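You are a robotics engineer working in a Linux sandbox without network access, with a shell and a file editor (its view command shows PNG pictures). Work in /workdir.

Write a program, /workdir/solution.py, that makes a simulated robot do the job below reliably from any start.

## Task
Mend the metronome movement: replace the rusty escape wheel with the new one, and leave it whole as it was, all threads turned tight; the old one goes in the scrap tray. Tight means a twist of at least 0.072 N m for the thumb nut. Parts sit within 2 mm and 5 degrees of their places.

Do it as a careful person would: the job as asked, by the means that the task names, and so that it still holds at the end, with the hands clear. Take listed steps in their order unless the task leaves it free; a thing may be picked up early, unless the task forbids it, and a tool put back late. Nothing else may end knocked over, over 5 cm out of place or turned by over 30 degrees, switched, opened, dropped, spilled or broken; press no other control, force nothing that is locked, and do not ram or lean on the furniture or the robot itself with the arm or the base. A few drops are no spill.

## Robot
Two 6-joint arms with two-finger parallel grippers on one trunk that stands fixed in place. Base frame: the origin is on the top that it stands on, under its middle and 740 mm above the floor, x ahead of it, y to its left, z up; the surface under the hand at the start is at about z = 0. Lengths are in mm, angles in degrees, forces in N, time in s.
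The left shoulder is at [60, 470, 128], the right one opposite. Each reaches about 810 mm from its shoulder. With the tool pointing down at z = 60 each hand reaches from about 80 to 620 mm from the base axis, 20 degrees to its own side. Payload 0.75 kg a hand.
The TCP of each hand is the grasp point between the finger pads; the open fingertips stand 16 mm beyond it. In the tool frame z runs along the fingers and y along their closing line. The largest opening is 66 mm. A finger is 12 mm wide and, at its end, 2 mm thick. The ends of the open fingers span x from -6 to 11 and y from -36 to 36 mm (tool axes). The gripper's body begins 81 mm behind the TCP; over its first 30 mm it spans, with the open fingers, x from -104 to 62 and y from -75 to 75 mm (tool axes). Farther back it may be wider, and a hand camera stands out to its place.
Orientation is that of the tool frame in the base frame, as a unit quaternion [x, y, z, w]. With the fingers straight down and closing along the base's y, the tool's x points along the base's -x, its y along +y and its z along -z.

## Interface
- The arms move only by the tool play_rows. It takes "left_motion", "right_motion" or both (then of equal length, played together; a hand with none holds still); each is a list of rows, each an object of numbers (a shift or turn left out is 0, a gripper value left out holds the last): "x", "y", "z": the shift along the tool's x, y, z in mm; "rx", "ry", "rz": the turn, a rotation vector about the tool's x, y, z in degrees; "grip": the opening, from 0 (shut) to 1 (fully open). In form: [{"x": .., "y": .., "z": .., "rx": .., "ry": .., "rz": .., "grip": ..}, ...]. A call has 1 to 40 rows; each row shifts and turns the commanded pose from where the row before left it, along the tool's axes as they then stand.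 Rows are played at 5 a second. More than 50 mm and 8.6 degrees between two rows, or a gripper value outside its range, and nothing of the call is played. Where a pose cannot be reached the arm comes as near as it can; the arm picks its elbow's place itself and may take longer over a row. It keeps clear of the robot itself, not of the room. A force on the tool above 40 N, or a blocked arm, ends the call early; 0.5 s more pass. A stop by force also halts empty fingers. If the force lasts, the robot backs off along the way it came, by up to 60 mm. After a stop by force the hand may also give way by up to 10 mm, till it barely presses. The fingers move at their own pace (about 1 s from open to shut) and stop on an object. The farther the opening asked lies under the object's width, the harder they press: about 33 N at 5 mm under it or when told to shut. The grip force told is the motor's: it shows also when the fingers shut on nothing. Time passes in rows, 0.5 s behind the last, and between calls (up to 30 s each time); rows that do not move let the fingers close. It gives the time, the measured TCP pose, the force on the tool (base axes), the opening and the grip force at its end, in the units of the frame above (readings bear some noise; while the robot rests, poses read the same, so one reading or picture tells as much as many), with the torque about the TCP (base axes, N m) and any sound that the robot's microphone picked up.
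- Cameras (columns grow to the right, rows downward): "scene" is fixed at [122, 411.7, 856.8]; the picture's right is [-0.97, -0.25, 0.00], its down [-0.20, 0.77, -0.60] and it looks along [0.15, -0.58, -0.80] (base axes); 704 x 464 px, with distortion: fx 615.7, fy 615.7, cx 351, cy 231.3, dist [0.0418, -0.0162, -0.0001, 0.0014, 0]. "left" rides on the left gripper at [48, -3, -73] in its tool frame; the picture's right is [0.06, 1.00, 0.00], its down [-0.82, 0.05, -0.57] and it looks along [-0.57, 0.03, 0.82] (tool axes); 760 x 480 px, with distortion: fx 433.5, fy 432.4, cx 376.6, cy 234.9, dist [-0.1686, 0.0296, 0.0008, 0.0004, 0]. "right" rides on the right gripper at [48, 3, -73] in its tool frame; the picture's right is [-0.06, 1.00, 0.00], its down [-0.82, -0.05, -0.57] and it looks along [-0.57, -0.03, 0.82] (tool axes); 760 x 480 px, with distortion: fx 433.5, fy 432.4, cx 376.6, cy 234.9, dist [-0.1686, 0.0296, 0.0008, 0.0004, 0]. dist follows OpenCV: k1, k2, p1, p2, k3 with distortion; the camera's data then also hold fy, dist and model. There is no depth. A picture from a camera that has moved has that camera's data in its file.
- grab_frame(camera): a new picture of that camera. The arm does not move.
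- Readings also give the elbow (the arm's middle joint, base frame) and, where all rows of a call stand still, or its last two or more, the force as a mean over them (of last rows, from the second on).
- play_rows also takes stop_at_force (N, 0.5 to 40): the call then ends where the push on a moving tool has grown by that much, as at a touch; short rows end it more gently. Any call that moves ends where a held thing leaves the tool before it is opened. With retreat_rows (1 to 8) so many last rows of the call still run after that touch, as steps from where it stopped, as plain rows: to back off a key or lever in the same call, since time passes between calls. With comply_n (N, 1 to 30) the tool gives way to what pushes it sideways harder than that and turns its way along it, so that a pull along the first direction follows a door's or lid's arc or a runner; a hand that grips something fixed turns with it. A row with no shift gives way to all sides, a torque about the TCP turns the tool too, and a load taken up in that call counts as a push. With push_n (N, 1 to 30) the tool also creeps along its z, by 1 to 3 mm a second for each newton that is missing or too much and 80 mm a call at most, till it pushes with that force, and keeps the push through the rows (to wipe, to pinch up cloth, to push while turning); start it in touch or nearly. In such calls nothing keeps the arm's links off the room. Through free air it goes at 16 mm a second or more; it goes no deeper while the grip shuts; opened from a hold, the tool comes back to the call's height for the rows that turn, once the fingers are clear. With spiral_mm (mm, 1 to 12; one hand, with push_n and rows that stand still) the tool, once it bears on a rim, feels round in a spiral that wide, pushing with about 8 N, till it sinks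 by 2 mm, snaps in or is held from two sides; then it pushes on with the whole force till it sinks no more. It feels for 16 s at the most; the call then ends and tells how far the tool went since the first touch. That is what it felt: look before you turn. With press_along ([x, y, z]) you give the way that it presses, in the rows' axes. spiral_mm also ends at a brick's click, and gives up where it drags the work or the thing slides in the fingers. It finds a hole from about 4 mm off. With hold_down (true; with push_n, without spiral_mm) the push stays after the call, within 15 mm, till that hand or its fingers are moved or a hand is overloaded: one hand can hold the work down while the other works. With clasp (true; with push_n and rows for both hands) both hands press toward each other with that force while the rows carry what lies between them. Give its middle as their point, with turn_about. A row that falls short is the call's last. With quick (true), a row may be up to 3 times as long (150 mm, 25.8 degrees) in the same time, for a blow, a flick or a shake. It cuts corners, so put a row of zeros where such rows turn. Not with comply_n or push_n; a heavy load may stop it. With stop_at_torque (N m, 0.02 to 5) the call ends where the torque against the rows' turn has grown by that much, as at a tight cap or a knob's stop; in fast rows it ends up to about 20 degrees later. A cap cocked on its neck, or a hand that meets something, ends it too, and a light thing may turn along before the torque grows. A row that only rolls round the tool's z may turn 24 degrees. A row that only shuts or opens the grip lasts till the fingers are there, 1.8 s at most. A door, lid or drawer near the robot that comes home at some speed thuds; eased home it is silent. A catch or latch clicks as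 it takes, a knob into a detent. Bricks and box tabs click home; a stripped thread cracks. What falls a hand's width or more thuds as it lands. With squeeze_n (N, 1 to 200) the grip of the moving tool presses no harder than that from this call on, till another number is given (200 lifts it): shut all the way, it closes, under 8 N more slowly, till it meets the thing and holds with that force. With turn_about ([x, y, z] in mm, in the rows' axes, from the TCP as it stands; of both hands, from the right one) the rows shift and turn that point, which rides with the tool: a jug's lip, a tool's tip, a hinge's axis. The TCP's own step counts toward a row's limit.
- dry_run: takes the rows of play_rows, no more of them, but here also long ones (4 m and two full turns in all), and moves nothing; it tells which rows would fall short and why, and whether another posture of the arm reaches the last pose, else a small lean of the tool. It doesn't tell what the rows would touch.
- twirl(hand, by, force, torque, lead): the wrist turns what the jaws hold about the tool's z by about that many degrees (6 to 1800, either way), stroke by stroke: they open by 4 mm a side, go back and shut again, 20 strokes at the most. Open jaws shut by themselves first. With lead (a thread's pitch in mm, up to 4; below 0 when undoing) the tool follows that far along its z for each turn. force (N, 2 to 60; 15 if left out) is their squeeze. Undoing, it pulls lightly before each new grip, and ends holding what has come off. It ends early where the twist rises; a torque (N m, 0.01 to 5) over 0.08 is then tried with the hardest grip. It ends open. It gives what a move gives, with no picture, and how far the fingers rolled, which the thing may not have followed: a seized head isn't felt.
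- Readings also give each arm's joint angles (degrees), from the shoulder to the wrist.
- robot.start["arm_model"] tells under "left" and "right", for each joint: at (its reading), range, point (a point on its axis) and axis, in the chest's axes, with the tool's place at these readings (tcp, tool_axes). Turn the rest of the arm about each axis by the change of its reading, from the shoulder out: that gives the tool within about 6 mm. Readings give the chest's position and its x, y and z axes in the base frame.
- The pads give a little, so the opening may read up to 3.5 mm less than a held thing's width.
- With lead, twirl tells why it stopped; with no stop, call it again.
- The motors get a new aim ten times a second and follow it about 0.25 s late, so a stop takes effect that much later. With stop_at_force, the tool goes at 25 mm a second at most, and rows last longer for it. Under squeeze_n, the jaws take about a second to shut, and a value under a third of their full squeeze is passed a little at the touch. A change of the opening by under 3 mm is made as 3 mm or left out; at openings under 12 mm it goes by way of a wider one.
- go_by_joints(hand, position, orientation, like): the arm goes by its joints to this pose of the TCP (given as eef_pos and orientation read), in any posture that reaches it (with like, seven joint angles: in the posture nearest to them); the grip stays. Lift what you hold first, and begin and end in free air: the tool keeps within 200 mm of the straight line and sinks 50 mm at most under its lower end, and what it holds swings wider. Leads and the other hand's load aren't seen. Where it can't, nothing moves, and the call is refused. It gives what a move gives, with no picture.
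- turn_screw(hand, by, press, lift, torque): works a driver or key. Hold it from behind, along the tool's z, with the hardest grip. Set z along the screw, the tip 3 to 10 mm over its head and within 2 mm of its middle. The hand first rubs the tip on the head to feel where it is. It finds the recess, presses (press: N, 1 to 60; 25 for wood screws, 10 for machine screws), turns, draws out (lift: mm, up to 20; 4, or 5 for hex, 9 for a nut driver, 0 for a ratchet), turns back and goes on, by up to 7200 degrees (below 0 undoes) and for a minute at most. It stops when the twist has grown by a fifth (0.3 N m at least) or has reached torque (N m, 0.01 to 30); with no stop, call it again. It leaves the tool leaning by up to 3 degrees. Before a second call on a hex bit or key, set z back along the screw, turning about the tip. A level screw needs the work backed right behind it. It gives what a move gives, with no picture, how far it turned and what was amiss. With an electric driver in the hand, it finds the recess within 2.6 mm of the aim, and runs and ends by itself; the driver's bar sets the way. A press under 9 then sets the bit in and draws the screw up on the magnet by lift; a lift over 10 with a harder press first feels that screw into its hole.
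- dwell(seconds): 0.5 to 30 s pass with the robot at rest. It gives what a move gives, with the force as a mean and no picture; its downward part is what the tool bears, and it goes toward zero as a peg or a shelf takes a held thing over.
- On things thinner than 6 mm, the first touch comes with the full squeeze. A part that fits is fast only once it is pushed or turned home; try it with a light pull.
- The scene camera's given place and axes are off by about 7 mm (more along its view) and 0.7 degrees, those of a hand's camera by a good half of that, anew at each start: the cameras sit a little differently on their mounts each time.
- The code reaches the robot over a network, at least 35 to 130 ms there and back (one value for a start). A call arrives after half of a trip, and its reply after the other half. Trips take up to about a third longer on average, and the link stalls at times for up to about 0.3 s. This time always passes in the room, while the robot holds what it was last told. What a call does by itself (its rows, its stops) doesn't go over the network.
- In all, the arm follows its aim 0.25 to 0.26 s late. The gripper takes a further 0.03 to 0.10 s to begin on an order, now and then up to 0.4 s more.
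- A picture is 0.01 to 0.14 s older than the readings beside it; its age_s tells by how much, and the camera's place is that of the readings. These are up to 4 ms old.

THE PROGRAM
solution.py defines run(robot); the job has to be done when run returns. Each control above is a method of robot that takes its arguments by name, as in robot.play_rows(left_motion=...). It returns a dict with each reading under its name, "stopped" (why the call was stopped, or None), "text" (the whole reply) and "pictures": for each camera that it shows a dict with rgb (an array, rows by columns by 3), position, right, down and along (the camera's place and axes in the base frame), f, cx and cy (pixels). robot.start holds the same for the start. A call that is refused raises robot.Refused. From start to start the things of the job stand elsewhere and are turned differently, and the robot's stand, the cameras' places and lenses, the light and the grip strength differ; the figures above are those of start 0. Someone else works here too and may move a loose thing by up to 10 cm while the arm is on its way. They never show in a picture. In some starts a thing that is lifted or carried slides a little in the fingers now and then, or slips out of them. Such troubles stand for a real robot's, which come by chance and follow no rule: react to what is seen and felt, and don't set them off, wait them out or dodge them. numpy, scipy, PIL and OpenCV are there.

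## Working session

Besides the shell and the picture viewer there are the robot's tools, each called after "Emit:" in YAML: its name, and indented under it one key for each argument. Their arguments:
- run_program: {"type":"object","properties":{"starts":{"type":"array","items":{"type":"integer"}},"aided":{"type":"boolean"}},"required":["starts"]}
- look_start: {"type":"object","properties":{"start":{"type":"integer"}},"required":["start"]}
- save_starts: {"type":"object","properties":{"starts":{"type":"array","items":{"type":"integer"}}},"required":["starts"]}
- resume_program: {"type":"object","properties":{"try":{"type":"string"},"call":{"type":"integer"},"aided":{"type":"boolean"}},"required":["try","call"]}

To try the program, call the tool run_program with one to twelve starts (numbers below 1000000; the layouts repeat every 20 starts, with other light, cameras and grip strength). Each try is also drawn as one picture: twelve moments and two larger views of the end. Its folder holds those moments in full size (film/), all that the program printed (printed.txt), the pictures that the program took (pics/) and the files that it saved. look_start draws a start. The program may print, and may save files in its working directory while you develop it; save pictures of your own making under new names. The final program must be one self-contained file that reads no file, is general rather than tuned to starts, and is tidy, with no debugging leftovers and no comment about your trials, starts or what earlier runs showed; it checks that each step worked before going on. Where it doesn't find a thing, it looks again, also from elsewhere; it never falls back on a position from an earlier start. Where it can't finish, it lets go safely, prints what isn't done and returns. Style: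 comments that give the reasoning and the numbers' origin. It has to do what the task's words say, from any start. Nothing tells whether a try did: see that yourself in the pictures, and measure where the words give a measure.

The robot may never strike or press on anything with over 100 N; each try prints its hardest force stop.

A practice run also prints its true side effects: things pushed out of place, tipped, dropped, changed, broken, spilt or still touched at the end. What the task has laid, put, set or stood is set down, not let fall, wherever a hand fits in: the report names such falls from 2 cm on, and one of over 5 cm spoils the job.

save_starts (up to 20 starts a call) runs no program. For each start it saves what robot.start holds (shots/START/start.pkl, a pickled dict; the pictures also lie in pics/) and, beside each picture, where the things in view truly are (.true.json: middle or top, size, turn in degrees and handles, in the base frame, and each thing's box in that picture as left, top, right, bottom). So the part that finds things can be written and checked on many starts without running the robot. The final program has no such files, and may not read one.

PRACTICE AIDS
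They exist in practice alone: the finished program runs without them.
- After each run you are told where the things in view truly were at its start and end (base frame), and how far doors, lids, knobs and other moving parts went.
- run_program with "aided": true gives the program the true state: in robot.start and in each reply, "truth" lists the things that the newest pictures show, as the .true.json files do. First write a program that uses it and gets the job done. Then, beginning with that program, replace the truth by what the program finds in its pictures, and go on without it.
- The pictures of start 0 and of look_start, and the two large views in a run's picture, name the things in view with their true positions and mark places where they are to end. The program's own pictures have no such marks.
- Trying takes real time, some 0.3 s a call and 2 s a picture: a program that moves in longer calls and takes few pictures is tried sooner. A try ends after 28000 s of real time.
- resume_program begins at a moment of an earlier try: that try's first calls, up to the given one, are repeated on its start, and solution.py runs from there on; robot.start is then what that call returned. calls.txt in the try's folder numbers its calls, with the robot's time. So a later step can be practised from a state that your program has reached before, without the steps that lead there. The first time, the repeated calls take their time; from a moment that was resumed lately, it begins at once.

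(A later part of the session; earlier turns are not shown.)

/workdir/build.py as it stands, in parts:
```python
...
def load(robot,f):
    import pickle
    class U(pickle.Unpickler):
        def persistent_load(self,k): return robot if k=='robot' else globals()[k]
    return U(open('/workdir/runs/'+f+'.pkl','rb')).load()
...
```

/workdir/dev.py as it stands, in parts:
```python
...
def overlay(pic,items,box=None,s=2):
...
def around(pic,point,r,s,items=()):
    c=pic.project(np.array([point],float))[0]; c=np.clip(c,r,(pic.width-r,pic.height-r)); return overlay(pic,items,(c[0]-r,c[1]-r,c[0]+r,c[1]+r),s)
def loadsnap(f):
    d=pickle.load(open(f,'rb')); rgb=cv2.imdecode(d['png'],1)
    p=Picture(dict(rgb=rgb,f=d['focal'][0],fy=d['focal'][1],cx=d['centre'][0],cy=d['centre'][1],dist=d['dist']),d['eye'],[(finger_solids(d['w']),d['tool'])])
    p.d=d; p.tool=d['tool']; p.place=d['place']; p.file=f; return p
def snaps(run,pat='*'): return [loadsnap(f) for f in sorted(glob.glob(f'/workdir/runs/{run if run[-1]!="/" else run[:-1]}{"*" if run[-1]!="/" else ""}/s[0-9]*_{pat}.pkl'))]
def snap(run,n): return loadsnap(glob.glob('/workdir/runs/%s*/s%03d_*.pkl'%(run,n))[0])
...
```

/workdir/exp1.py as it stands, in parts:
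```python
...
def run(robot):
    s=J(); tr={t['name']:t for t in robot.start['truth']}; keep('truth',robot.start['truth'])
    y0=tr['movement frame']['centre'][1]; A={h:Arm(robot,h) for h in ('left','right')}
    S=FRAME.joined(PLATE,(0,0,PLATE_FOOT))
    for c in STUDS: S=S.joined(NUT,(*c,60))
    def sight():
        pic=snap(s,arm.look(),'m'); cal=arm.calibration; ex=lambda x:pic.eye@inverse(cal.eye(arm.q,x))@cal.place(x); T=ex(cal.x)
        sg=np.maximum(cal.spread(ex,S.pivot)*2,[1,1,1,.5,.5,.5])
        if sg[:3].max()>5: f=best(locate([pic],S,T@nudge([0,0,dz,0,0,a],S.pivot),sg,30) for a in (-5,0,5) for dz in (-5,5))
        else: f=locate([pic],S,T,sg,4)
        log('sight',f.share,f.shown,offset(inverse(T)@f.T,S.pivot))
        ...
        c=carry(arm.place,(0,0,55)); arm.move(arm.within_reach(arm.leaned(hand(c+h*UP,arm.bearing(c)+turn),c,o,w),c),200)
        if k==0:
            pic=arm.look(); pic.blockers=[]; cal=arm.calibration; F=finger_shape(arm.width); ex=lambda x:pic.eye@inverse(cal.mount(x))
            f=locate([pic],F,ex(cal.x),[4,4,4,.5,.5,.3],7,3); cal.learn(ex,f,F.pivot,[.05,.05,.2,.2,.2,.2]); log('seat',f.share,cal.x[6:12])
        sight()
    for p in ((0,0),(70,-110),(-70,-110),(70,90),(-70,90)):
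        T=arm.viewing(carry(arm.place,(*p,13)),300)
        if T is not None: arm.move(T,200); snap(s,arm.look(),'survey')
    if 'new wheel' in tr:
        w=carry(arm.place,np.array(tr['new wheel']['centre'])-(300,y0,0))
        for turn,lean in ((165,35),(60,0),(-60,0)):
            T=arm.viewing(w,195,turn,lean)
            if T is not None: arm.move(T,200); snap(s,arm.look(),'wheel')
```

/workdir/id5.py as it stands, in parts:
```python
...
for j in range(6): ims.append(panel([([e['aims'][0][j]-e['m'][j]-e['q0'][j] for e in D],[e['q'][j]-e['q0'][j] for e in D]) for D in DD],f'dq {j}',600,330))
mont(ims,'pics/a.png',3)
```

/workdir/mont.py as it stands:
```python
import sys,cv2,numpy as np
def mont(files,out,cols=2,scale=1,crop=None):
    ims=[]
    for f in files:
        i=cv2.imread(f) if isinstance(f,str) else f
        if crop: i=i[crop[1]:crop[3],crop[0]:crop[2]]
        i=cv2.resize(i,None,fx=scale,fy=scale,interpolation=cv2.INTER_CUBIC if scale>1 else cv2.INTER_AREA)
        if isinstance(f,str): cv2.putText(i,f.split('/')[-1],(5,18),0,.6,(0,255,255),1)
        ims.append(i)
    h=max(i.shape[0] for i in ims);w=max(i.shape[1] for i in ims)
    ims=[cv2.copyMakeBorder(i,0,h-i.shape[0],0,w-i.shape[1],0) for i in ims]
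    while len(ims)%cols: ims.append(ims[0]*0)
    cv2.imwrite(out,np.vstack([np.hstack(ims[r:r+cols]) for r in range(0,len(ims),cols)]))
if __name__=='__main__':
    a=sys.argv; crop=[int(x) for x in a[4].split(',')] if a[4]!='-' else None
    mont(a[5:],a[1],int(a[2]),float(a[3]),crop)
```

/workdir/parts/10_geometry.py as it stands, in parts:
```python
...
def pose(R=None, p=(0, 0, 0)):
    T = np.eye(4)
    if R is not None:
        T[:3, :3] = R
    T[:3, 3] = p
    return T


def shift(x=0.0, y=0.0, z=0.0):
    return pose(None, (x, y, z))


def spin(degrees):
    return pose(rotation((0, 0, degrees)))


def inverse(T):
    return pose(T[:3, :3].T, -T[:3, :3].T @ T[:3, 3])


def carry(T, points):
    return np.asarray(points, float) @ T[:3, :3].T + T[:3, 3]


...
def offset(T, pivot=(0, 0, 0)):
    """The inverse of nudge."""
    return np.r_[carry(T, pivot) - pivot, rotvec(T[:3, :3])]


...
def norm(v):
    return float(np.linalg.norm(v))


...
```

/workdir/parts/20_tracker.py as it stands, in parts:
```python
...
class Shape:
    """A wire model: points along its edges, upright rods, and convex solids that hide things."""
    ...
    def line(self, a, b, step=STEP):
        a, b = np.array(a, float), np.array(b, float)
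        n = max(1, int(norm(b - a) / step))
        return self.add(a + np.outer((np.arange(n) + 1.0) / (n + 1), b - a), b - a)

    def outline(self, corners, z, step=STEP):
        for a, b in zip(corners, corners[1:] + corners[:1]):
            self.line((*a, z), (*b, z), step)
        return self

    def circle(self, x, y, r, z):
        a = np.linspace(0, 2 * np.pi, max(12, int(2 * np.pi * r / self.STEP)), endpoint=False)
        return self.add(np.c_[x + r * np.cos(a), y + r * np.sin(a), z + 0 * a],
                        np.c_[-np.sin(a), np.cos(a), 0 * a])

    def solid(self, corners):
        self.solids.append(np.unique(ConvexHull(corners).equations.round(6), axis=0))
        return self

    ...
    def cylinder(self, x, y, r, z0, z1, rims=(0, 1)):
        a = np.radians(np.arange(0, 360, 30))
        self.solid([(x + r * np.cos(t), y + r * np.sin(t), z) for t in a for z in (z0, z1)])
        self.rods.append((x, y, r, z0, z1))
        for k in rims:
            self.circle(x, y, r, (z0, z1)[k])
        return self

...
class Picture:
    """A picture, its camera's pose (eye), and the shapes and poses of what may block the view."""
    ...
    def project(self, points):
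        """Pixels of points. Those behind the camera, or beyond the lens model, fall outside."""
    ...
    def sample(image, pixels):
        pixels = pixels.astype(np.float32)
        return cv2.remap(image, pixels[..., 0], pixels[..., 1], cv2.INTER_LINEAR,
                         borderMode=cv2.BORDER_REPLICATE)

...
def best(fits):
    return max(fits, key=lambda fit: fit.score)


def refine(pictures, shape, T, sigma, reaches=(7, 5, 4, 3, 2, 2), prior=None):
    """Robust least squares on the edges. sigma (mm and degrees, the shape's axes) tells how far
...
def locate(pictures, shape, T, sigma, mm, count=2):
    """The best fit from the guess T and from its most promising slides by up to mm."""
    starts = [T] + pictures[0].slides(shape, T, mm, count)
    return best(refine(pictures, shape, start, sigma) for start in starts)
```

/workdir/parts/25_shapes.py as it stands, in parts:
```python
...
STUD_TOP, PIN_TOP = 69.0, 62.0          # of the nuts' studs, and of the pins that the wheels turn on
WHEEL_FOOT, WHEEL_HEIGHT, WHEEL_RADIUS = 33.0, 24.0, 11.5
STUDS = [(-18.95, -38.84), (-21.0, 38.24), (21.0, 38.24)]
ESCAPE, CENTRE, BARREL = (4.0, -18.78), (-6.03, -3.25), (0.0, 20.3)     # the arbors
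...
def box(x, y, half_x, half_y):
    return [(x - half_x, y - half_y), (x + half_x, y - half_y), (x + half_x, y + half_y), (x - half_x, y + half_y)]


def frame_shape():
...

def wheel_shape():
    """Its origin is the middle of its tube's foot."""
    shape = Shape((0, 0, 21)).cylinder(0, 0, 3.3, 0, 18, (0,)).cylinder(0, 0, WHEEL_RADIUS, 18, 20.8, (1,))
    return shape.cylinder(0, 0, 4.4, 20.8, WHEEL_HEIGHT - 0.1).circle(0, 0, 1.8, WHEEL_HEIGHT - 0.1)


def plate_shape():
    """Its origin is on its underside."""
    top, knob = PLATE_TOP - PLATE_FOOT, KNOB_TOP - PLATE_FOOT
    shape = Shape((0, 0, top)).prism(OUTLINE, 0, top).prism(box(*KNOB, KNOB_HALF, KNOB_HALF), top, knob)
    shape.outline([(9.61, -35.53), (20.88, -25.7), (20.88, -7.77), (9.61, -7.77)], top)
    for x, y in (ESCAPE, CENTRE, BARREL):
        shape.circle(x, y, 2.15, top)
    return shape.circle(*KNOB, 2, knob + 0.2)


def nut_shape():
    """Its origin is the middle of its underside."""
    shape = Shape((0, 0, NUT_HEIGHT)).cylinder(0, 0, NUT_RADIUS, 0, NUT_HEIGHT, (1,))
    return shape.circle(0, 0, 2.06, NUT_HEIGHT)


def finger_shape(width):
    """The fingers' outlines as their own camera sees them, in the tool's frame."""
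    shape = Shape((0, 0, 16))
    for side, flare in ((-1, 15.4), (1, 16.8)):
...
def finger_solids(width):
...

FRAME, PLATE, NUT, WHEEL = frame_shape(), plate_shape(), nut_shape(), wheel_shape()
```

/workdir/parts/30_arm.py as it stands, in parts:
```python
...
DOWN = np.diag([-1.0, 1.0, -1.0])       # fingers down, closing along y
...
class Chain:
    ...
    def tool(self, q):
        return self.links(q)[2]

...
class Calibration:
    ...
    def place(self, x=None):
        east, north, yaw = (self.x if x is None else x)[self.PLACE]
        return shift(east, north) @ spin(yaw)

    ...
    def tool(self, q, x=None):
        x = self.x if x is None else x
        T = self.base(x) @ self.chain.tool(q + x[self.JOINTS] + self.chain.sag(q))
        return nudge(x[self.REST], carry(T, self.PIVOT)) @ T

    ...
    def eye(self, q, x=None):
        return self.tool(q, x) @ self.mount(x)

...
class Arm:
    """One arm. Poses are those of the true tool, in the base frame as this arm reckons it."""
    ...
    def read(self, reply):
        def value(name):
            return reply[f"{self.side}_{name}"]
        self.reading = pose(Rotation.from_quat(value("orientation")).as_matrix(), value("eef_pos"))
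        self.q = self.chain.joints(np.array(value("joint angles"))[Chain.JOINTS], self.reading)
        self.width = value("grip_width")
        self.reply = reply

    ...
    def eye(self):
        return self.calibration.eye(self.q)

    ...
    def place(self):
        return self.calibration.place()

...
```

```bash
cd /workdir; cat > v.py <<'E'
from dev import *
ims=[]
for s in (0,1,2,5,6,9,10,11,13,14,17,19):
    r='026_start%d/'%s; tr={t['name']:t for t in pickle.load(open('runs/'+r+'truth.pkl','rb'))}
    if 'new wheel' not in tr: print(s,'none'); continue
    y0=tr['movement frame']['centre'][1]
    for p in snaps(r,'wheel'):
        w=carry(p.place,np.array(tr['new wheel']['centre'])-(300,y0,0))
        im=around(p,w,50,3); cv2.putText(im,'%d d%d'%(s,norm(w-p.eye[:3,3])),(5,20),0,.7,(0,255,255),2); ims.append(im)
mont(ims,'pics/a.png',5)
print(len(ims))
E
python v.py; ./lg 026 | grep -E "seat"; ls pics | head -50; ls runs/02[0-5]*/ | grep -E "^runs|spot|held|hover" | head -60
```

```text
11
runs/026_start0/log.txt:seat 0.967 [-0.19  0.98  0.75  0.1  -0.26 -0.13]
runs/026_start1/log.txt:seat 0.958 [ 4.85  4.04 -1.72 -0.26 -0.28 -0.2 ]
runs/026_start10/log.txt:seat 0.661 [-2.77 -4.6   0.33  0.39  0.06 -0.44]
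runs/026_start11/log.txt:seat 0.958 [ 4.77  1.86 -1.8  -0.03 -0.06 -0.35]
runs/026_start13/log.txt:seat 0.981 [ 1.4  -0.44  0.77 -0.11 -0.31 -0.14]
runs/026_start14/log.txt:seat 0.976 [ 3.36 -1.1  -1.49 -0.25 -0.33 -0.04]
runs/026_start17/log.txt:seat 0.973 [ 0.91  1.65 -4.02  0.18 -0.19 -0.11]
runs/026_start19/log.txt:seat 0.951 [ 1.59 -5.82 -2.68 -0.25 -0.22 -0.3 ]
runs/026_start2/log.txt:seat 0.984 [ 1.19  0.76 -1.4  -0.26 -0.   -0.13]
runs/026_start5/log.txt:seat 0.602 [ 5.09  1.9   4.61 -0.07 -0.28  0.04]
runs/026_start6/log.txt:seat 0.634 [ 0.93 -2.1   0.62 -0.44 -0.21  0.47]
runs/026_start9/log.txt:seat 0.972 [ 0.68  3.06  0.52  0.19 -0.27 -0.23]
a.png
a_start1.png
a_start6.png
b.png
m0.png
m1.png
runs/020_start3/:
runs/021_start3/:
runs/022_start3/:
ck_newheld.pkl
ck_plateheld.pkl
s018_spot.pkl
s019_spot.pkl
s020_held.pkl
s021_held.pkl
s024_hover.pkl
s029_spot.pkl
s030_spot.pkl
s031_held.pkl
s032_held.pkl
s035_hover.pkl
runs/023_start3/:
s040_spot.pkl
s041_spot.pkl
s042_held.pkl
s043_held.pkl
s046_hover.pkl
runs/024_start3/:
runs/025_start3/:
```

View /workdir/pics/a.png

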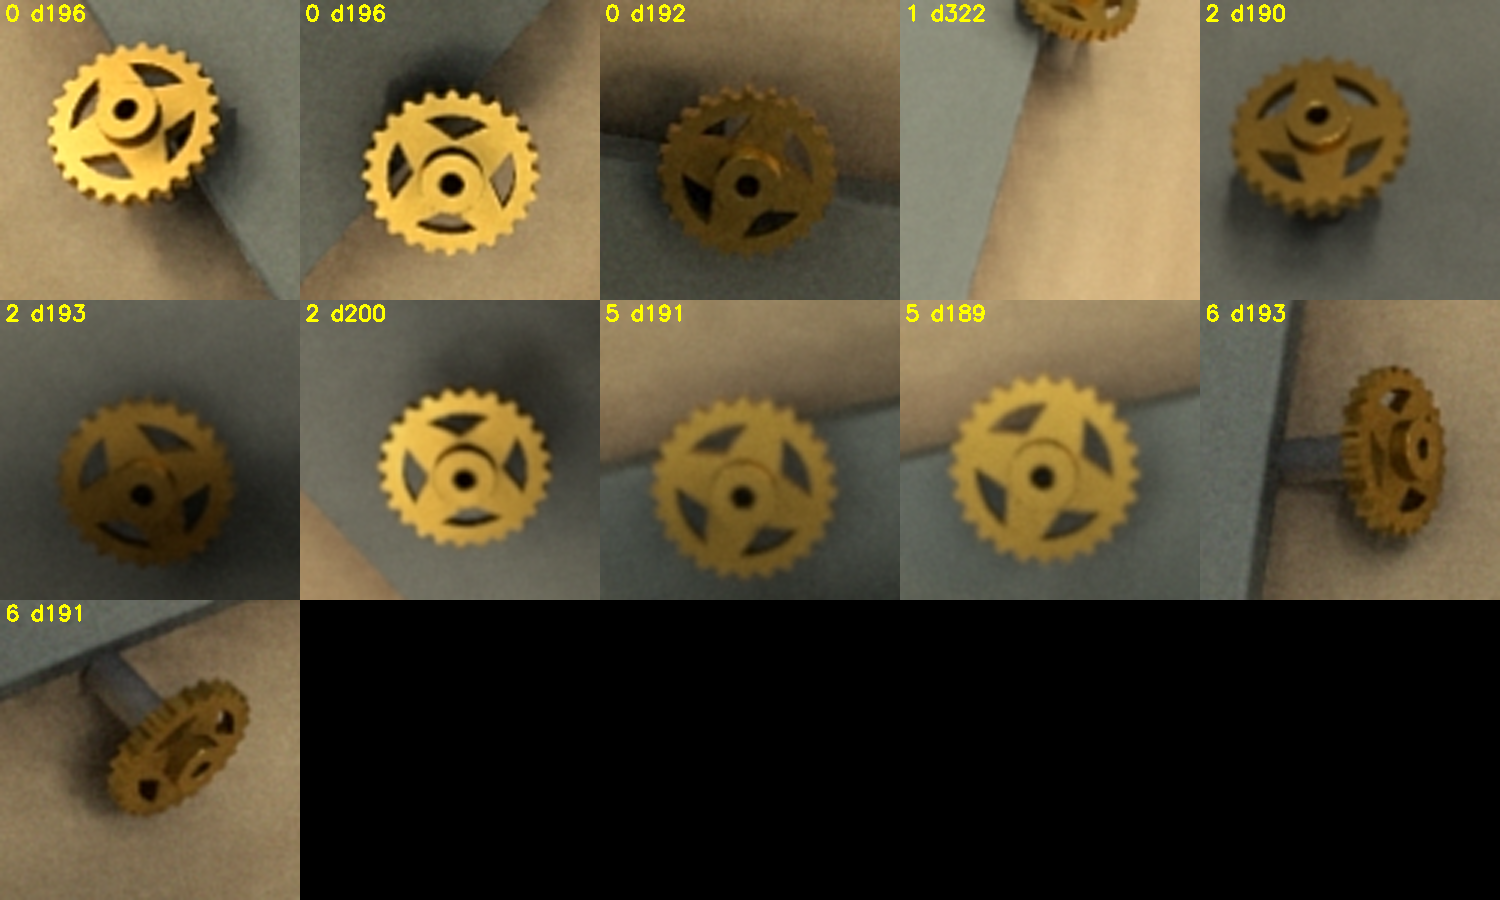

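```bash
cd /workdir; cat > v.py <<'E'
from dev import *
ims=[]
for s in (10,5,6,2):
    p=snap('026_start%d/'[:-1]%s+'/..'*0,3) if 0 else loadsnap('runs/026_start%d/s003_m.pkl'%s)
    p.blockers=[]
    ims.append(overlay(p,[(finger_shape(p.d['w']),p.tool)],(0,100,760,480),1))
mont(ims,'pics/a.png',2)
E
python v.py
```

```text
(no output)
```

View /workdir/pics/a.png

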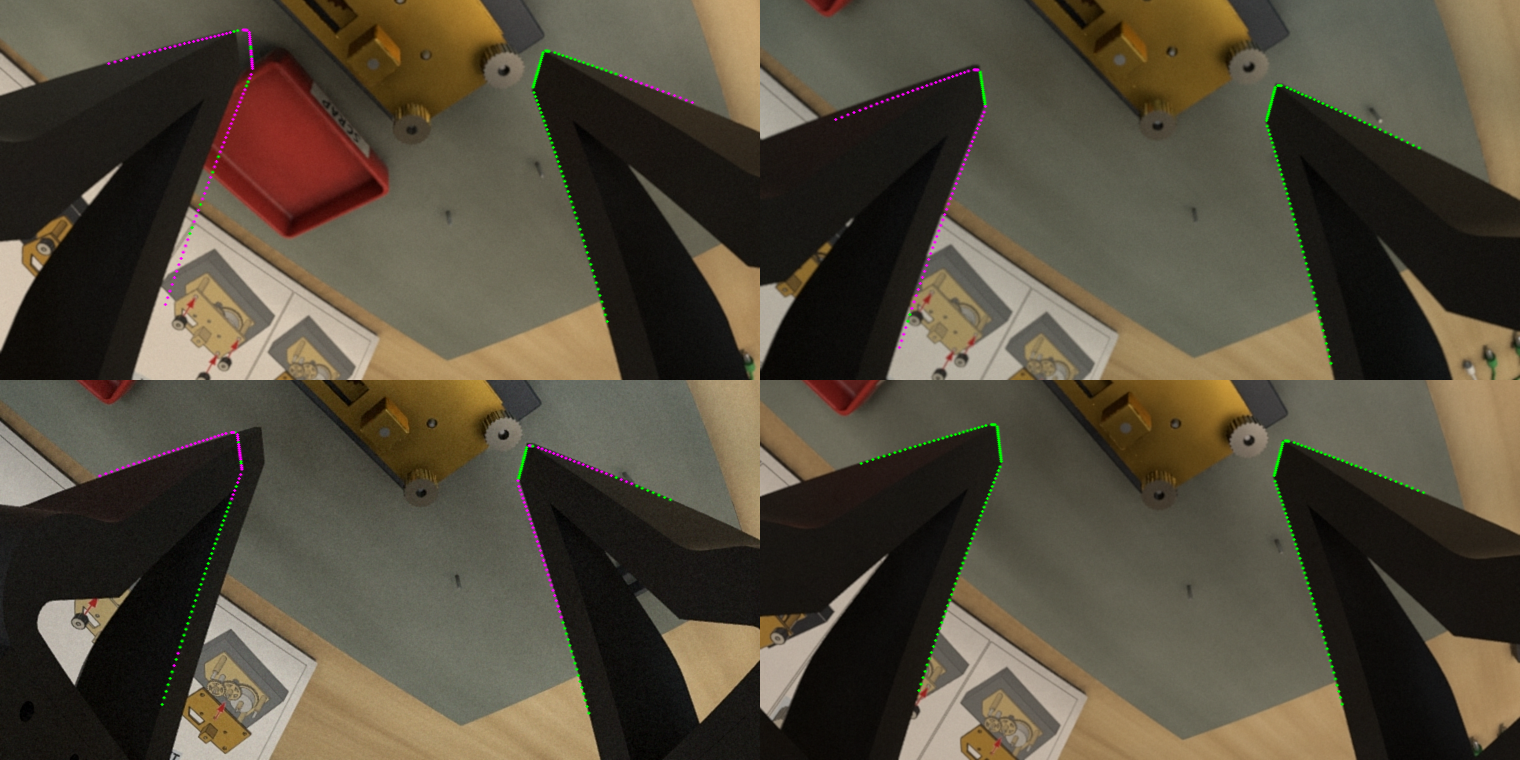

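```bash
cd /workdir; cat > v.py <<'E'
from dev import *
class R: pass
for s in range(20):
    r=R(); r.start=pickle.load(open(f'shots/{s}/start.pkl','rb')); out=[]
    for h in ('left','right'):
        arm=Arm(r,h); pic=Picture(r.start['pictures'][h],arm.eye); F=finger_shape(arm.width); t=time.time()
        fits=[locate([pic],F,arm.tool@shift(0,0,dz),[4,4,4,.5,.5,.3],14,2) for dz in range(-12,13,3)]
        f=best(fits); out+=[round(f.share,2),sum(g.share>f.share-.03 for g in fits),offset(inverse(arm.tool)@f.T,F.pivot)]
    print(s,*out,round(time.time()-t,2))
E
python v.py
```

```text
0 0.97 3 [-3.92  5.13  2.98  0.12  0.38  0.18] 0.97 5 [ 0.2  -0.97 -0.72 -0.07  0.32  0.22] 0.24
1 0.95 4 [-4.79 -4.07  1.7   0.4   0.35  0.36] 0.91 4 [ 3.68 -4.27 -0.38  0.02 -0.24  0.18] 0.23
2 0.97 4 [-1.16 -0.79  1.34  0.38  0.    0.22] 0.95 4 [-1.45  2.12 -2.82  0.22 -0.16  0.01] 0.23
3 0.96 5 [-2.71  0.66 -3.07  0.15  0.41  0.36] 0.93 4 [ 2.34  3.65 -0.   -0.35  0.2   0.18] 0.24
4 0.95 1 [  3.85  -3.28 -14.8    0.09  -0.23   0.4 ] 0.93 5 [-2.22  0.23  0.02  0.01 -0.14 -0.15] 0.23
5 0.85 2 [-4.45 -1.95 -4.64  0.08  0.07  0.54] 0.96 4 [ 2.81  2.24 -3.02 -0.39  0.15 -0.13] 0.23
6 0.98 3 [-3.74  5.4   7.87  0.08  0.2   0.19] 0.97 3 [ 1.1   1.41 -1.64 -0.38  0.03  0.08] 0.22
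7 0.96 5 [ 0.68  0.65 -2.39  0.54 -0.18  0.3 ] 0.96 2 [-4.74 -0.41  5.33 -0.25 -0.08  0.26] 0.23
8 0.97 3 [-0.71 -3.22  2.8   0.21  0.18  0.1 ] 0.96 4 [-4.68  3.42  1.85 -0.05  0.3   0.08] 0.23
9 0.97 4 [-0.64 -3.08 -0.55 -0.23  0.32  0.33] 0.96 2 [-0.42  1.99  3.24 -0.02  0.43 -0.03] 0.23
10 0.95 2 [ 4.16  3.01 -4.38  0.1   0.38  0.4 ] 0.96 4 [ 0.7  -1.55 -0.88 -0.2   0.51  0.17] 0.22
11 0.95 5 [-4.75 -1.9   1.78  0.16  0.03  0.58] 0.94 4 [ 1.4  -4.98  1.21  0.05  0.31 -0.21] 0.23
12 0.97 3 [ 1.12 -2.11 -2.67 -0.04 -0.05  0.4 ] 0.96 4 [-2.64 -3.05  5.3   0.22  0.14 -0.06] 0.23
13 0.98 5 [-1.37  0.44 -0.79  0.19  0.42  0.25] 0.96 3 [-1.47  3.33 -0.69  0.11  0.17 -0.22] 0.23
14 0.97 5 [-3.31  1.08  1.46  0.38  0.46  0.1 ] 0.92 5 [-1.27  1.26 -0.3   0.05  0.03  0.25] 0.24
15 0.96 2 [ 7.2  -4.12 -8.19 -0.23  0.11  0.44] 0.97 3 [-0.8  -4.08  2.65  0.3   0.26 -0.08] 0.26
16 0.98 5 [-1.4  -0.46  4.85  0.09  0.18  0.04] 0.98 4 [-2.79 -1.65  4.92  0.22  0.43  0.03] 0.24
17 0.96 2 [ 0.58 -3.79 -2.81  0.06  0.08  0.53] 0.96 5 [-0.89 -1.63  4.11 -0.18  0.24  0.18] 0.24
18 0.96 5 [-4.84  0.54  2.77  0.39  0.09  0.35] 0.97 2 [-0.35  2.3   1.3  -0.25  0.16  0.44] 0.23
19 0.95 3 [-1.57  5.8   2.66  0.43  0.26  0.52] 0.98 3 [ 3.85  2.   -2.03 -0.11 -0.13  0.15] 0.24
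```

```bash
cd /workdir; cat > v.py <<'E'
from dev import *
def old(f):
    d=pickle.load(open(f,'rb')); p=Picture(dict(rgb=d['rgb'],f=d['focal'][0],fy=d['focal'][1],cx=d['centre'][0],cy=d['centre'][1],dist=d['dist']),d['eye']); p.tool=d['eye']@inverse(d['mount']); p.d=d; p.blockers=[(finger_solids(d['w']),p.tool)]; return p
P=[old('runs/022_start3/s0%s.pkl'%n) for n in ('18_spot','19_spot','20_held','21_held','24_hover')]
T=shift(237-300,-83-20,13); ims=[]
for p in P[:3]:
    f=locate([p],WHEEL,T,[3,3,.1,.1,.1,1],6,3); print(f.share,f.T[:3,3])
    ims.append(around(p,carry(f.T,(0,0,18)),80,3,[(WHEEL,f.T)]))
    g=np.mgrid[-15:15:480j,-15:15:480j]; pts=np.c_[g[1].ravel(),-g[0].ravel(),np.full(480*480,20.8)]
    ims.append(p.sample(p.rgb,p.project(carry(f.T,pts)).reshape(480,480,2))[...,::-1])
    a,r=np.meshgrid(np.radians(np.arange(720)/2),[12.1]); pts=np.c_[(r*np.cos(a)).ravel(),(r*np.sin(a)).ravel(),np.full(720,20.8)]
    v=p.sample(p.log,p.project(carry(f.T,pts))[None])[0]; v=v[:,0]-v[:,2]; F=np.abs(np.fft.rfft(v)); print(np.argsort(-F[10:])[:3]+10)
ims+=[around(p,carry(p.tool,(3,0,13)),80,3) for p in P[3:]]
mont(ims,'pics/a.png',4)
E
python v.py
```

```text
0.5169983391537584 [ -63.36 -102.53   13.  ]
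[24 25 26]
0.49240299597922477 [ -63.37 -102.48   13.  ]
[24 23 26]
0.5235134393353134 [ -63.94 -102.91   13.  ]
[24 26 23]
```

View /workdir/pics/a.png

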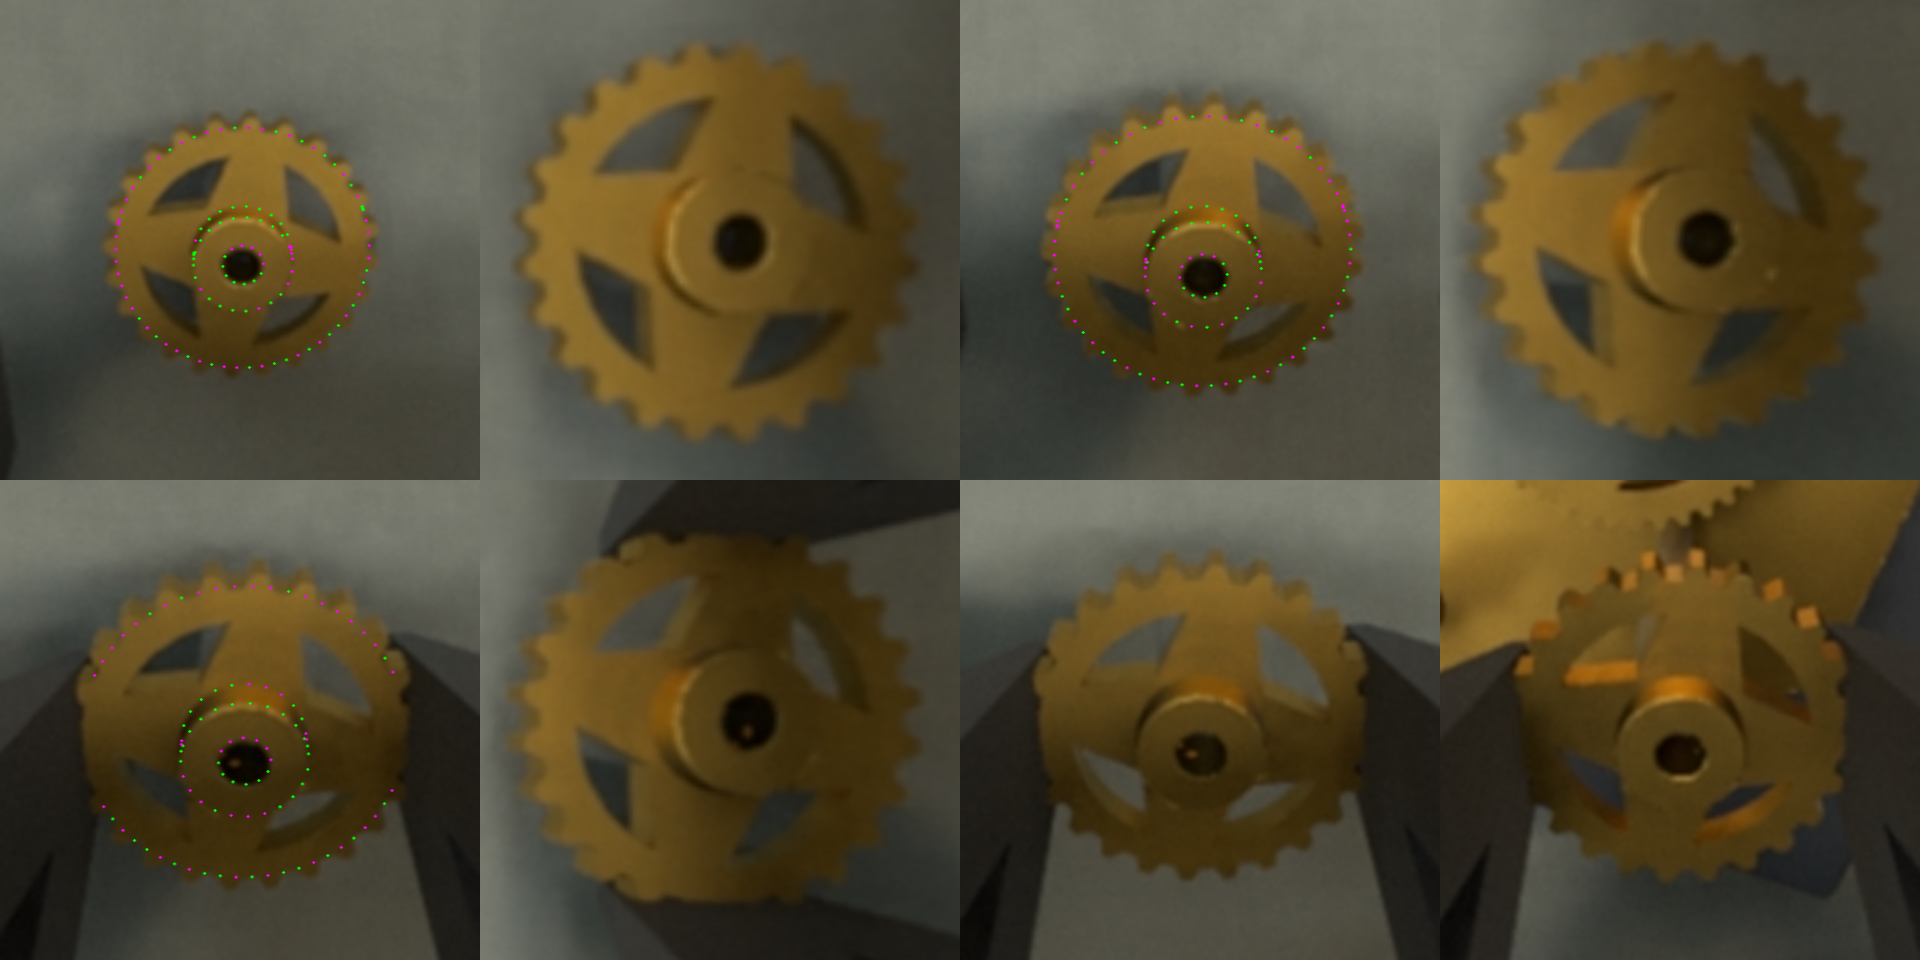

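```bash
cd /workdir; cat > wm.py <<'E'
from dev import *
def old(f):
    d=pickle.load(open(f,'rb')); p=Picture(dict(rgb=d['rgb'],f=d['focal'][0],fy=d['focal'][1],cx=d['centre'][0],cy=d['centre'][1],dist=d['dist']),d['eye']); p.tool=d['eye']@inverse(d['mount']); p.d=d; p.blockers=[(finger_solids(d['w']),p.tool)]; return p
def polar(r,a): return r*np.cos(np.radians(a)),r*np.sin(np.radians(a))
def model(rt=12.45,rr=11.35,ht=2.3,hr=4.5,ph=4.5,rw=8.85,ra=5.2,hw=29.7,z0=18,z1=20.8,zh=23.9,rh=4.4,rb=1.7,tube=3.3):
    S=Shape((0,0,21)).cylinder(0,0,tube,0,z0,(0,)).cylinder(0,0,rr-.2,z0,z1,()); S.rods.pop()
    teeth=[polar(r,ph+15*k+a) for k in range(24) for r,a in ((rr,-hr),(rt,-ht),(rt,ht),(rr,hr))]
    S.outline(teeth,z0).outline(teeth,z1)
    for k in range(4): S.outline([polar(ra,90*k)]+[polar(rw,90*k+a*hw/2) for a in range(-2,3)],z1,.8)
    return S.cylinder(0,0,rh,z1,zh).circle(0,0,rb,zh).circle(0,0,rb,zh)
E
cat > v.py <<'E'
from wm import *
P=[old('runs/022_start3/s0%s.pkl'%n) for n in ('18_spot','19_spot','20_held','21_held','24_hover')]
D=[(p,shift(237-300,-83-20,13)) for p in P[:2]]+[(p,p.tool@shift(3,0,31)@pose(DOWN)) for p in P[2:]]
for s in (0,2,5):
    r='026_start%d/'%s; tr={t['name']:t for t in pickle.load(open('runs/'+r+'truth.pkl','rb'))}; y0=tr['movement frame']['centre'][1]
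    for p in snaps(r,'wheel'): D.append((p,shift(*carry(p.place,np.array(tr['new wheel']['centre'])-(300,y0,12)))))
S=model(); F=[]
for p,T in D:
    f=best(locate([p],S,T@spin(a),[2,2,1,1,1,5],6,2) for a in np.arange(0,90,7.5)); F.append(f.T); print(round(f.share,2),f.shown,f.T[:3,3]-T[:3,3])
par=dict(rt=12.45,rr=11.35,ht=2.3,hr=4.5,ph=4.5,rw=8.85,ra=5.2,hw=29.7,z0=18,zh=23.9,rh=4.4,rb=1.7)
st=dict(rt=.1,rr=.1,ht=.4,hr=.4,ph=1,rw=.1,ra=.15,hw=.7,z0=.2,zh=.2,rh=.1,rb=.05)
def sc(par):
    S=model(**par); return np.mean([refine([p],S,T,[2,2,.3,.5,.5,5],(3,2,2)).share for (p,_),T in zip(D,F)])
b=sc(par)
for it in range(7):
    for k in par:
        for d in (1,-1):
            q=dict(par); q[k]=round(q[k]+d*st[k],2); v=sc(q)
            if v>b: b,par=v,q; break
    S=model(**par); F=[refine([p],S,T,[2,2,.3,.5,.5,5],(3,2,2)).T for (p,_),T in zip(D,F)]
    print(b,par)
mont([around(p,carry(T,(0,0,18)),70 if i<5 else 42,3 if i<5 else 5,[(S,T)]) for i,((p,_),T) in enumerate(zip(D,F))][:12],'pics/a.png',4)
E
python v.py
```

```text
0.72 322 [-0.31  0.3   0.38]
0.71 316 [-0.31  0.47  0.15]
0.72 252 [-0.61 -0.03  0.21]
0.71 252 [-0.61  0.03  0.17]
0.68 252 [-0.24  0.66  0.67]
0.76 318 [-0.17  0.98  0.89]
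0.74 324 [ 0.37 -0.07  0.66]
0.68 321 [ 0.41 -0.74  0.51]
0.71 318 [3.8  2.21 0.27]
0.66 323 [ 1.8  -0.56  0.48]
0.66 321 [ 2.19 -0.54  0.55]
0.63 325 [ 2.77 -1.76  0.7 ]
0.67 327 [ 2.49 -1.26  0.82]
0.7395311413248162 {'rt': 12.35, 'rr': 11.45, 'ht': 2.3, 'hr': 4.5, 'ph': 4.5, 'rw': 8.95, 'ra': 5.35, 'hw': 29.0, 'z0': 18, 'zh': 24.1, 'rh': 4.4, 'rb': 1.65}
0.7608930613927782 {'rt': 12.35, 'rr': 11.55, 'ht': 2.3, 'hr': 4.5, 'ph': 4.5, 'rw': 9.05, 'ra': 5.35, 'hw': 29.7, 'z0': 18.2, 'zh': 24.1, 'rh': 4.4, 'rb': 1.6}
0.7726329936237976 {'rt': 12.35, 'rr': 11.65, 'ht': 1.9, 'hr': 4.5, 'ph': 4.5, 'rw': 9.15, 'ra': 5.35, 'hw': 30.4, 'z0': 18.2, 'zh': 24.1, 'rh': 4.4, 'rb': 1.55}
0.775016898880028 {'rt': 12.35, 'rr': 11.65, 'ht': 2.3, 'hr': 4.1, 'ph': 4.5, 'rw': 9.15, 'ra': 5.35, 'hw': 30.4, 'z0': 18.2, 'zh': 24.1, 'rh': 4.4, 'rb': 1.55}
0.7750204226383132 {'rt': 12.35, 'rr': 11.65, 'ht': 2.3, 'hr': 4.1, 'ph': 4.5, 'rw': 9.15, 'ra': 5.35, 'hw': 30.4, 'z0': 18.2, 'zh': 24.1, 'rh': 4.4, 'rb': 1.5}
0.7764261004989118 {'rt': 12.35, 'rr': 11.65, 'ht': 2.3, 'hr': 4.1, 'ph': 4.5, 'rw': 9.25, 'ra': 5.35, 'hw': 30.4, 'z0': 18.2, 'zh': 23.9, 'rh': 4.4, 'rb': 1.55}
0.7765287057874078 {'rt': 12.35, 'rr': 11.65, 'ht': 2.7, 'hr': 4.1, 'ph': 4.5, 'rw': 9.25, 'ra': 5.35, 'hw': 30.4, 'z0': 18.2, 'zh': 23.9, 'rh': 4.4, 'rb': 1.55}
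```

View /workdir/pics/a.png

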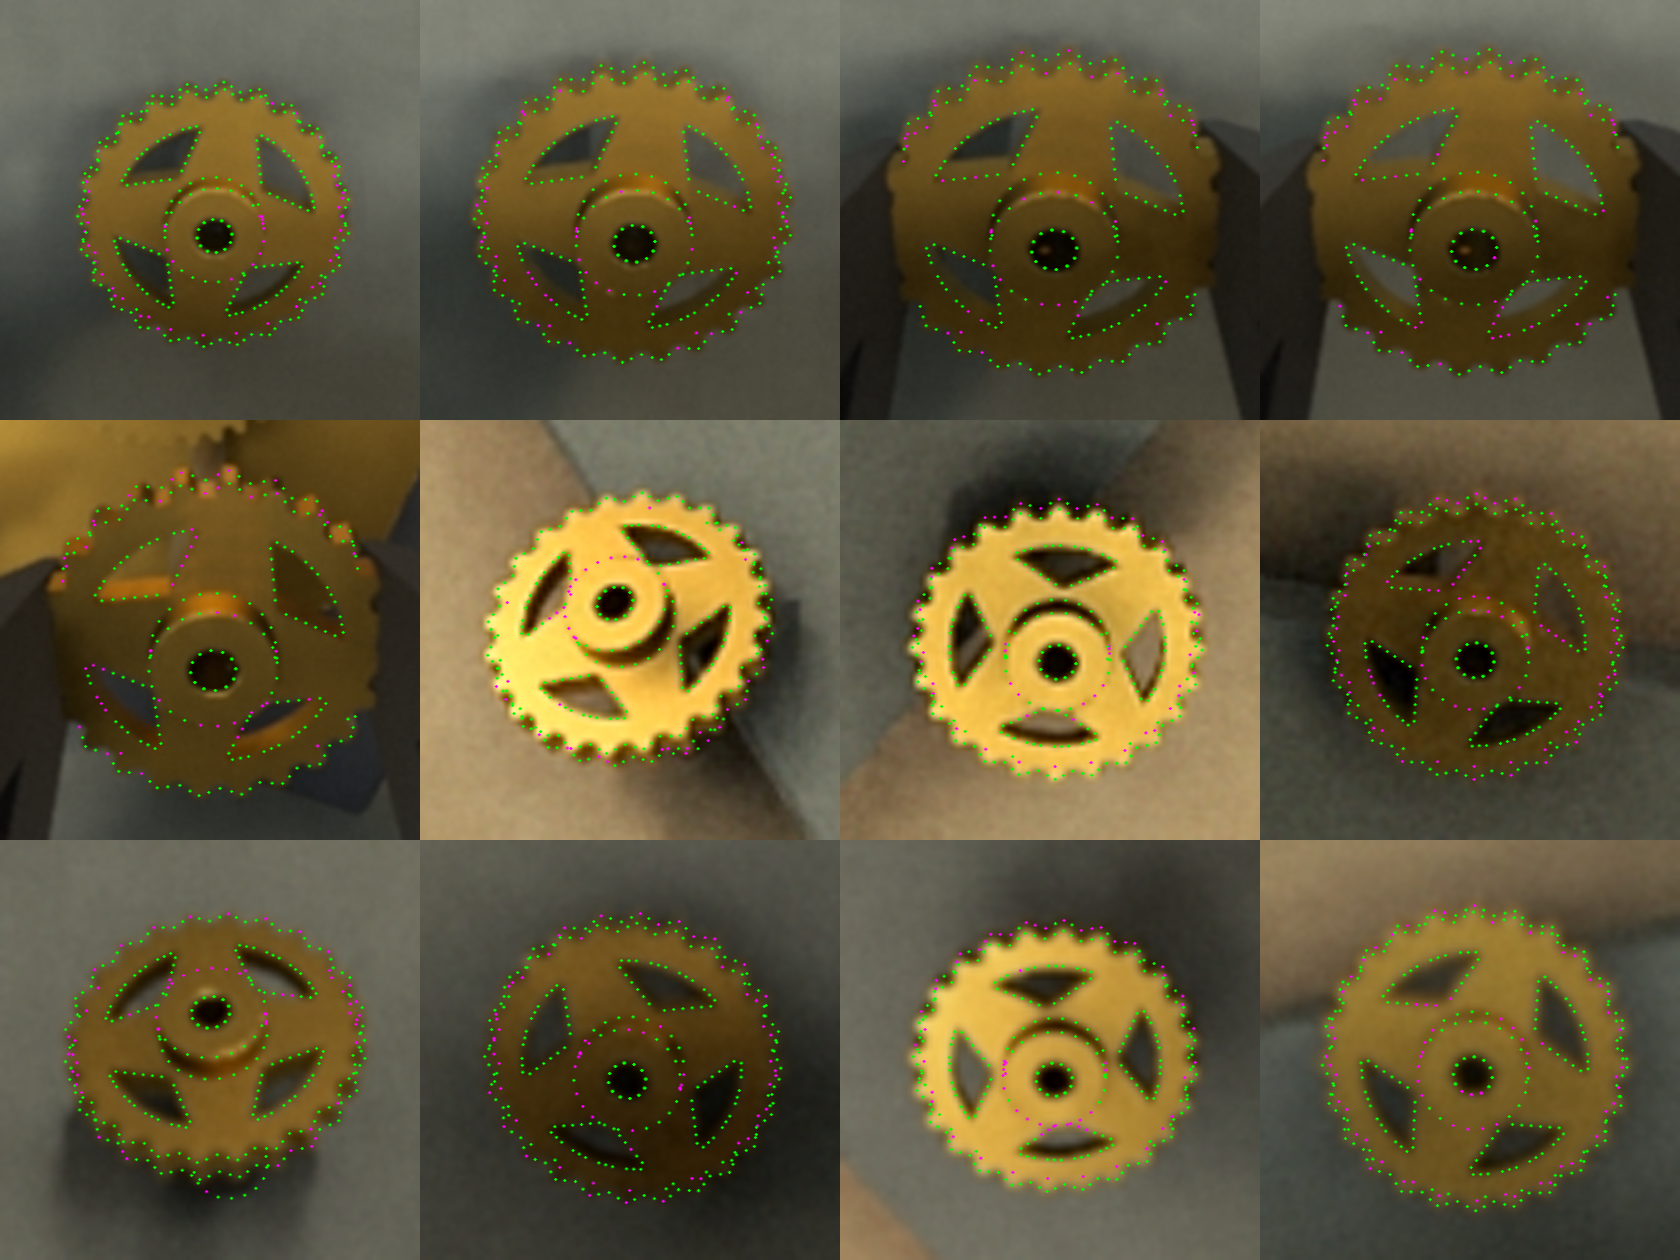

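```bash
cd /workdir; python - <<'E'
import re
s=open('parts/25_shapes.py').read()
a=s.index('def wheel_shape'); b=s.index('def plate_shape')
s=s[:a]+'''def wheel_shape():
    """A tube that carries a disc with 24 teeth and 4 windows. Its origin is the middle of its foot."""
    def polar(r, degrees):
        return r * np.cos(np.radians(degrees)), r * np.sin(np.radians(degrees))
    under, top = 18.1, 20.8
    shape = Shape((0, 0, top)).cylinder(0, 0, 3.3, 0, under, (0,)).cylinder(0, 0, 11.4, under, top, ())
    teeth = [polar(r, 15 * k + a) for k in range(24) for r, a in ((11.6, 0.2), (12.4, 2.2), (12.4, 6.8), (11.6, 8.8))]
    shape.outline(teeth, under).outline(teeth, top)
    for k in range(4):
        shape.outline([polar(5.35, 90 * k)] + [polar(9.15, 90 * k + a) for a in range(-30, 31, 15)], top, 0.8)
    return shape.cylinder(0, 0, 4.4, top, WHEEL_HEIGHT).circle(0, 0, 1.6, WHEEL_HEIGHT)


def tray_shape():
    """Its origin is the middle of its underside. Its rounded corners are left out."""
    shape = Shape((0, 0, TRAY_RIM)).solid([(*c, z) for c in box(0, 0, 47, 37) for z in (0, TRAY_FLOOR)])
    for side in (-1, 1):
        for wall in (box(48.5 * side, 0, 1.5, 38), box(0, 38.5 * side, 48, 1.5)):
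            shape.solid([(*c, z) for c in wall for z in (0, TRAY_RIM)])
        for x, y, z in ((50, 40, 0), (50, 40, TRAY_RIM), (47, 37, TRAY_RIM), (47, 37, TRAY_FLOOR)):
            shape.line((side * x, -33, z), (side * x, 33, z), 2.5).line((-43, side * y, z), (43, side * y, z), 2.5)
    return shape


'''+s[b:]
s=s.replace("WHEEL_FOOT, WHEEL_HEIGHT, WHEEL_RADIUS = 33.0, 24.0, 11.5\n","WHEEL_FOOT, WHEEL_HEIGHT = 33.0, 24.0\nTRAY_FLOOR, TRAY_RIM = 4.0, 20.0\n")
s=s.replace("FRAME, PLATE, NUT, WHEEL = frame_shape(), plate_shape(), nut_shape(), wheel_shape()","FRAME, PLATE, NUT, WHEEL, TRAY = frame_shape(), plate_shape(), nut_shape(), wheel_shape(), tray_shape()")
open('parts/25_shapes.py','w').write(s)
E
ls runs/021_start3 runs/022_start3 | tr '\n' ' '; cat > v.py <<'E'
from wm import *
ims=[]
for s in (0,1,2,6,9,10,13,17):
    r='026_start%d/'%s; tr={t['name']:t for t in pickle.load(open('runs/'+r+'truth.pkl','rb')) if len(t['size'])==3}; y0=tr['movement frame']['centre'][1]
    t=tr['scrap tray']; o=[]
    for p in snaps(r,'survey')+snaps(r,'m')[1:]:
        T=p.place@shift(t['centre'][0]-300,t['centre'][1]-y0,13)@spin(t['yaw']); f=locate([p],TRAY,T,[3,3,1,.5,.5,2],8,2); o.append((f,p,T))
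    f,p,T=max(o,key=lambda a:a[0].score); print(s,[(round(a[0].share,2),a[0].shown) for a in o],offset(inverse(T)@f.T))
    ims.append(around(p,f.T[:3,3],110,2,[(TRAY,f.T)]))
mont(ims,'pics/a.png',4)
E
python v.py
```

```text
runs/021_start3: calls.txt film film.png log.txt pics printed.txt s013_m.pkl s014_m.pkl s015_m.pkl s016_m.pkl solution.py  runs/022_start3: calls.txt ck_newheld.pkl ck_newin.pkl ck_plateheld.pkl ck_plateon.pkl film film.png log.txt pics printed.txt s013_m.pkl s014_m.pkl s015_m.pkl s016_m.pkl s017_m.pkl s018_spot.pkl s019_spot.pkl s020_held.pkl s021_held.pkl s022_over.pkl s023_over.pkl s024_hover.pkl s025_sunk.pkl s026_seated.pkl s027_newin.pkl s028_m.pkl s029_spot.pkl s030_spot.pkl s031_held.pkl s032_held.pkl s033_over.pkl s034_over.pkl s035_hover.pkl s036_sunk.pkl s037_lower.pkl s038_seated.pkl s039_plateon.pkl solution.py 0 [(0.81, 158), (0.69, 359), (0.64, 199), (0.66, 11), (0.0, 0), (0.0, 0), (0.63, 137), (0.64, 77), (0.0, 0)] [-2.37 -2.42  0.01 -0.04 -0.07  0.29]
1 [(0.68, 97), (0.58, 358), (0.63, 355), (0.64, 19), (0.62, 312), (0.68, 159), (0.52, 353), (0.68, 48)] [-0.31 -2.46  0.59  0.97  0.1   0.24]
2 [(0.74, 150), (0.58, 359), (0.71, 331), (0.83, 21), (0.0, 0), (0.58, 351), (0.64, 133), (0.57, 354), (0.59, 115)] [-1.47 -2.43 -0.2   0.17 -0.3   0.02]
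6 [(0.98, 32), (0.62, 359), (0.5, 354), (0.0, 0), (0.0, 0), (0.45, 356), (0.68, 21), (0.49, 353), (0.54, 45)] [ 3.45  6.6   0.29  0.45 -0.22  0.47]
9 [(0.67, 136), (0.58, 358), (0.6, 354), (0.65, 236), (0.58, 248), (0.86, 127), (0.7, 353), (0.64, 91)] [ 0.84  3.3   0.74  0.36 -0.3   0.21]
10 [(0.63, 241), (0.62, 199), (0.0, 0), (0.83, 18), (0.6, 224), (0.0, 0), (0.45, 177), (0.55, 302)] [ 4.23  0.74  0.5   0.   -0.03  0.41]
13 [(0.77, 138), (0.54, 357), (0.63, 160), (0.58, 245), (0.82, 119), (0.7, 353), (0.72, 81)] [-1.23 -2.56 -0.32 -0.3  -0.27 -0.25]
17 [(0.72, 184), (0.65, 359), (0.63, 224), (0.0, 0), (0.0, 0), (0.59, 153), (0.98, 21), (0.0, 0)] [ 3.23 -2.59 -2.13  0.11 -0.64  0.41]
```

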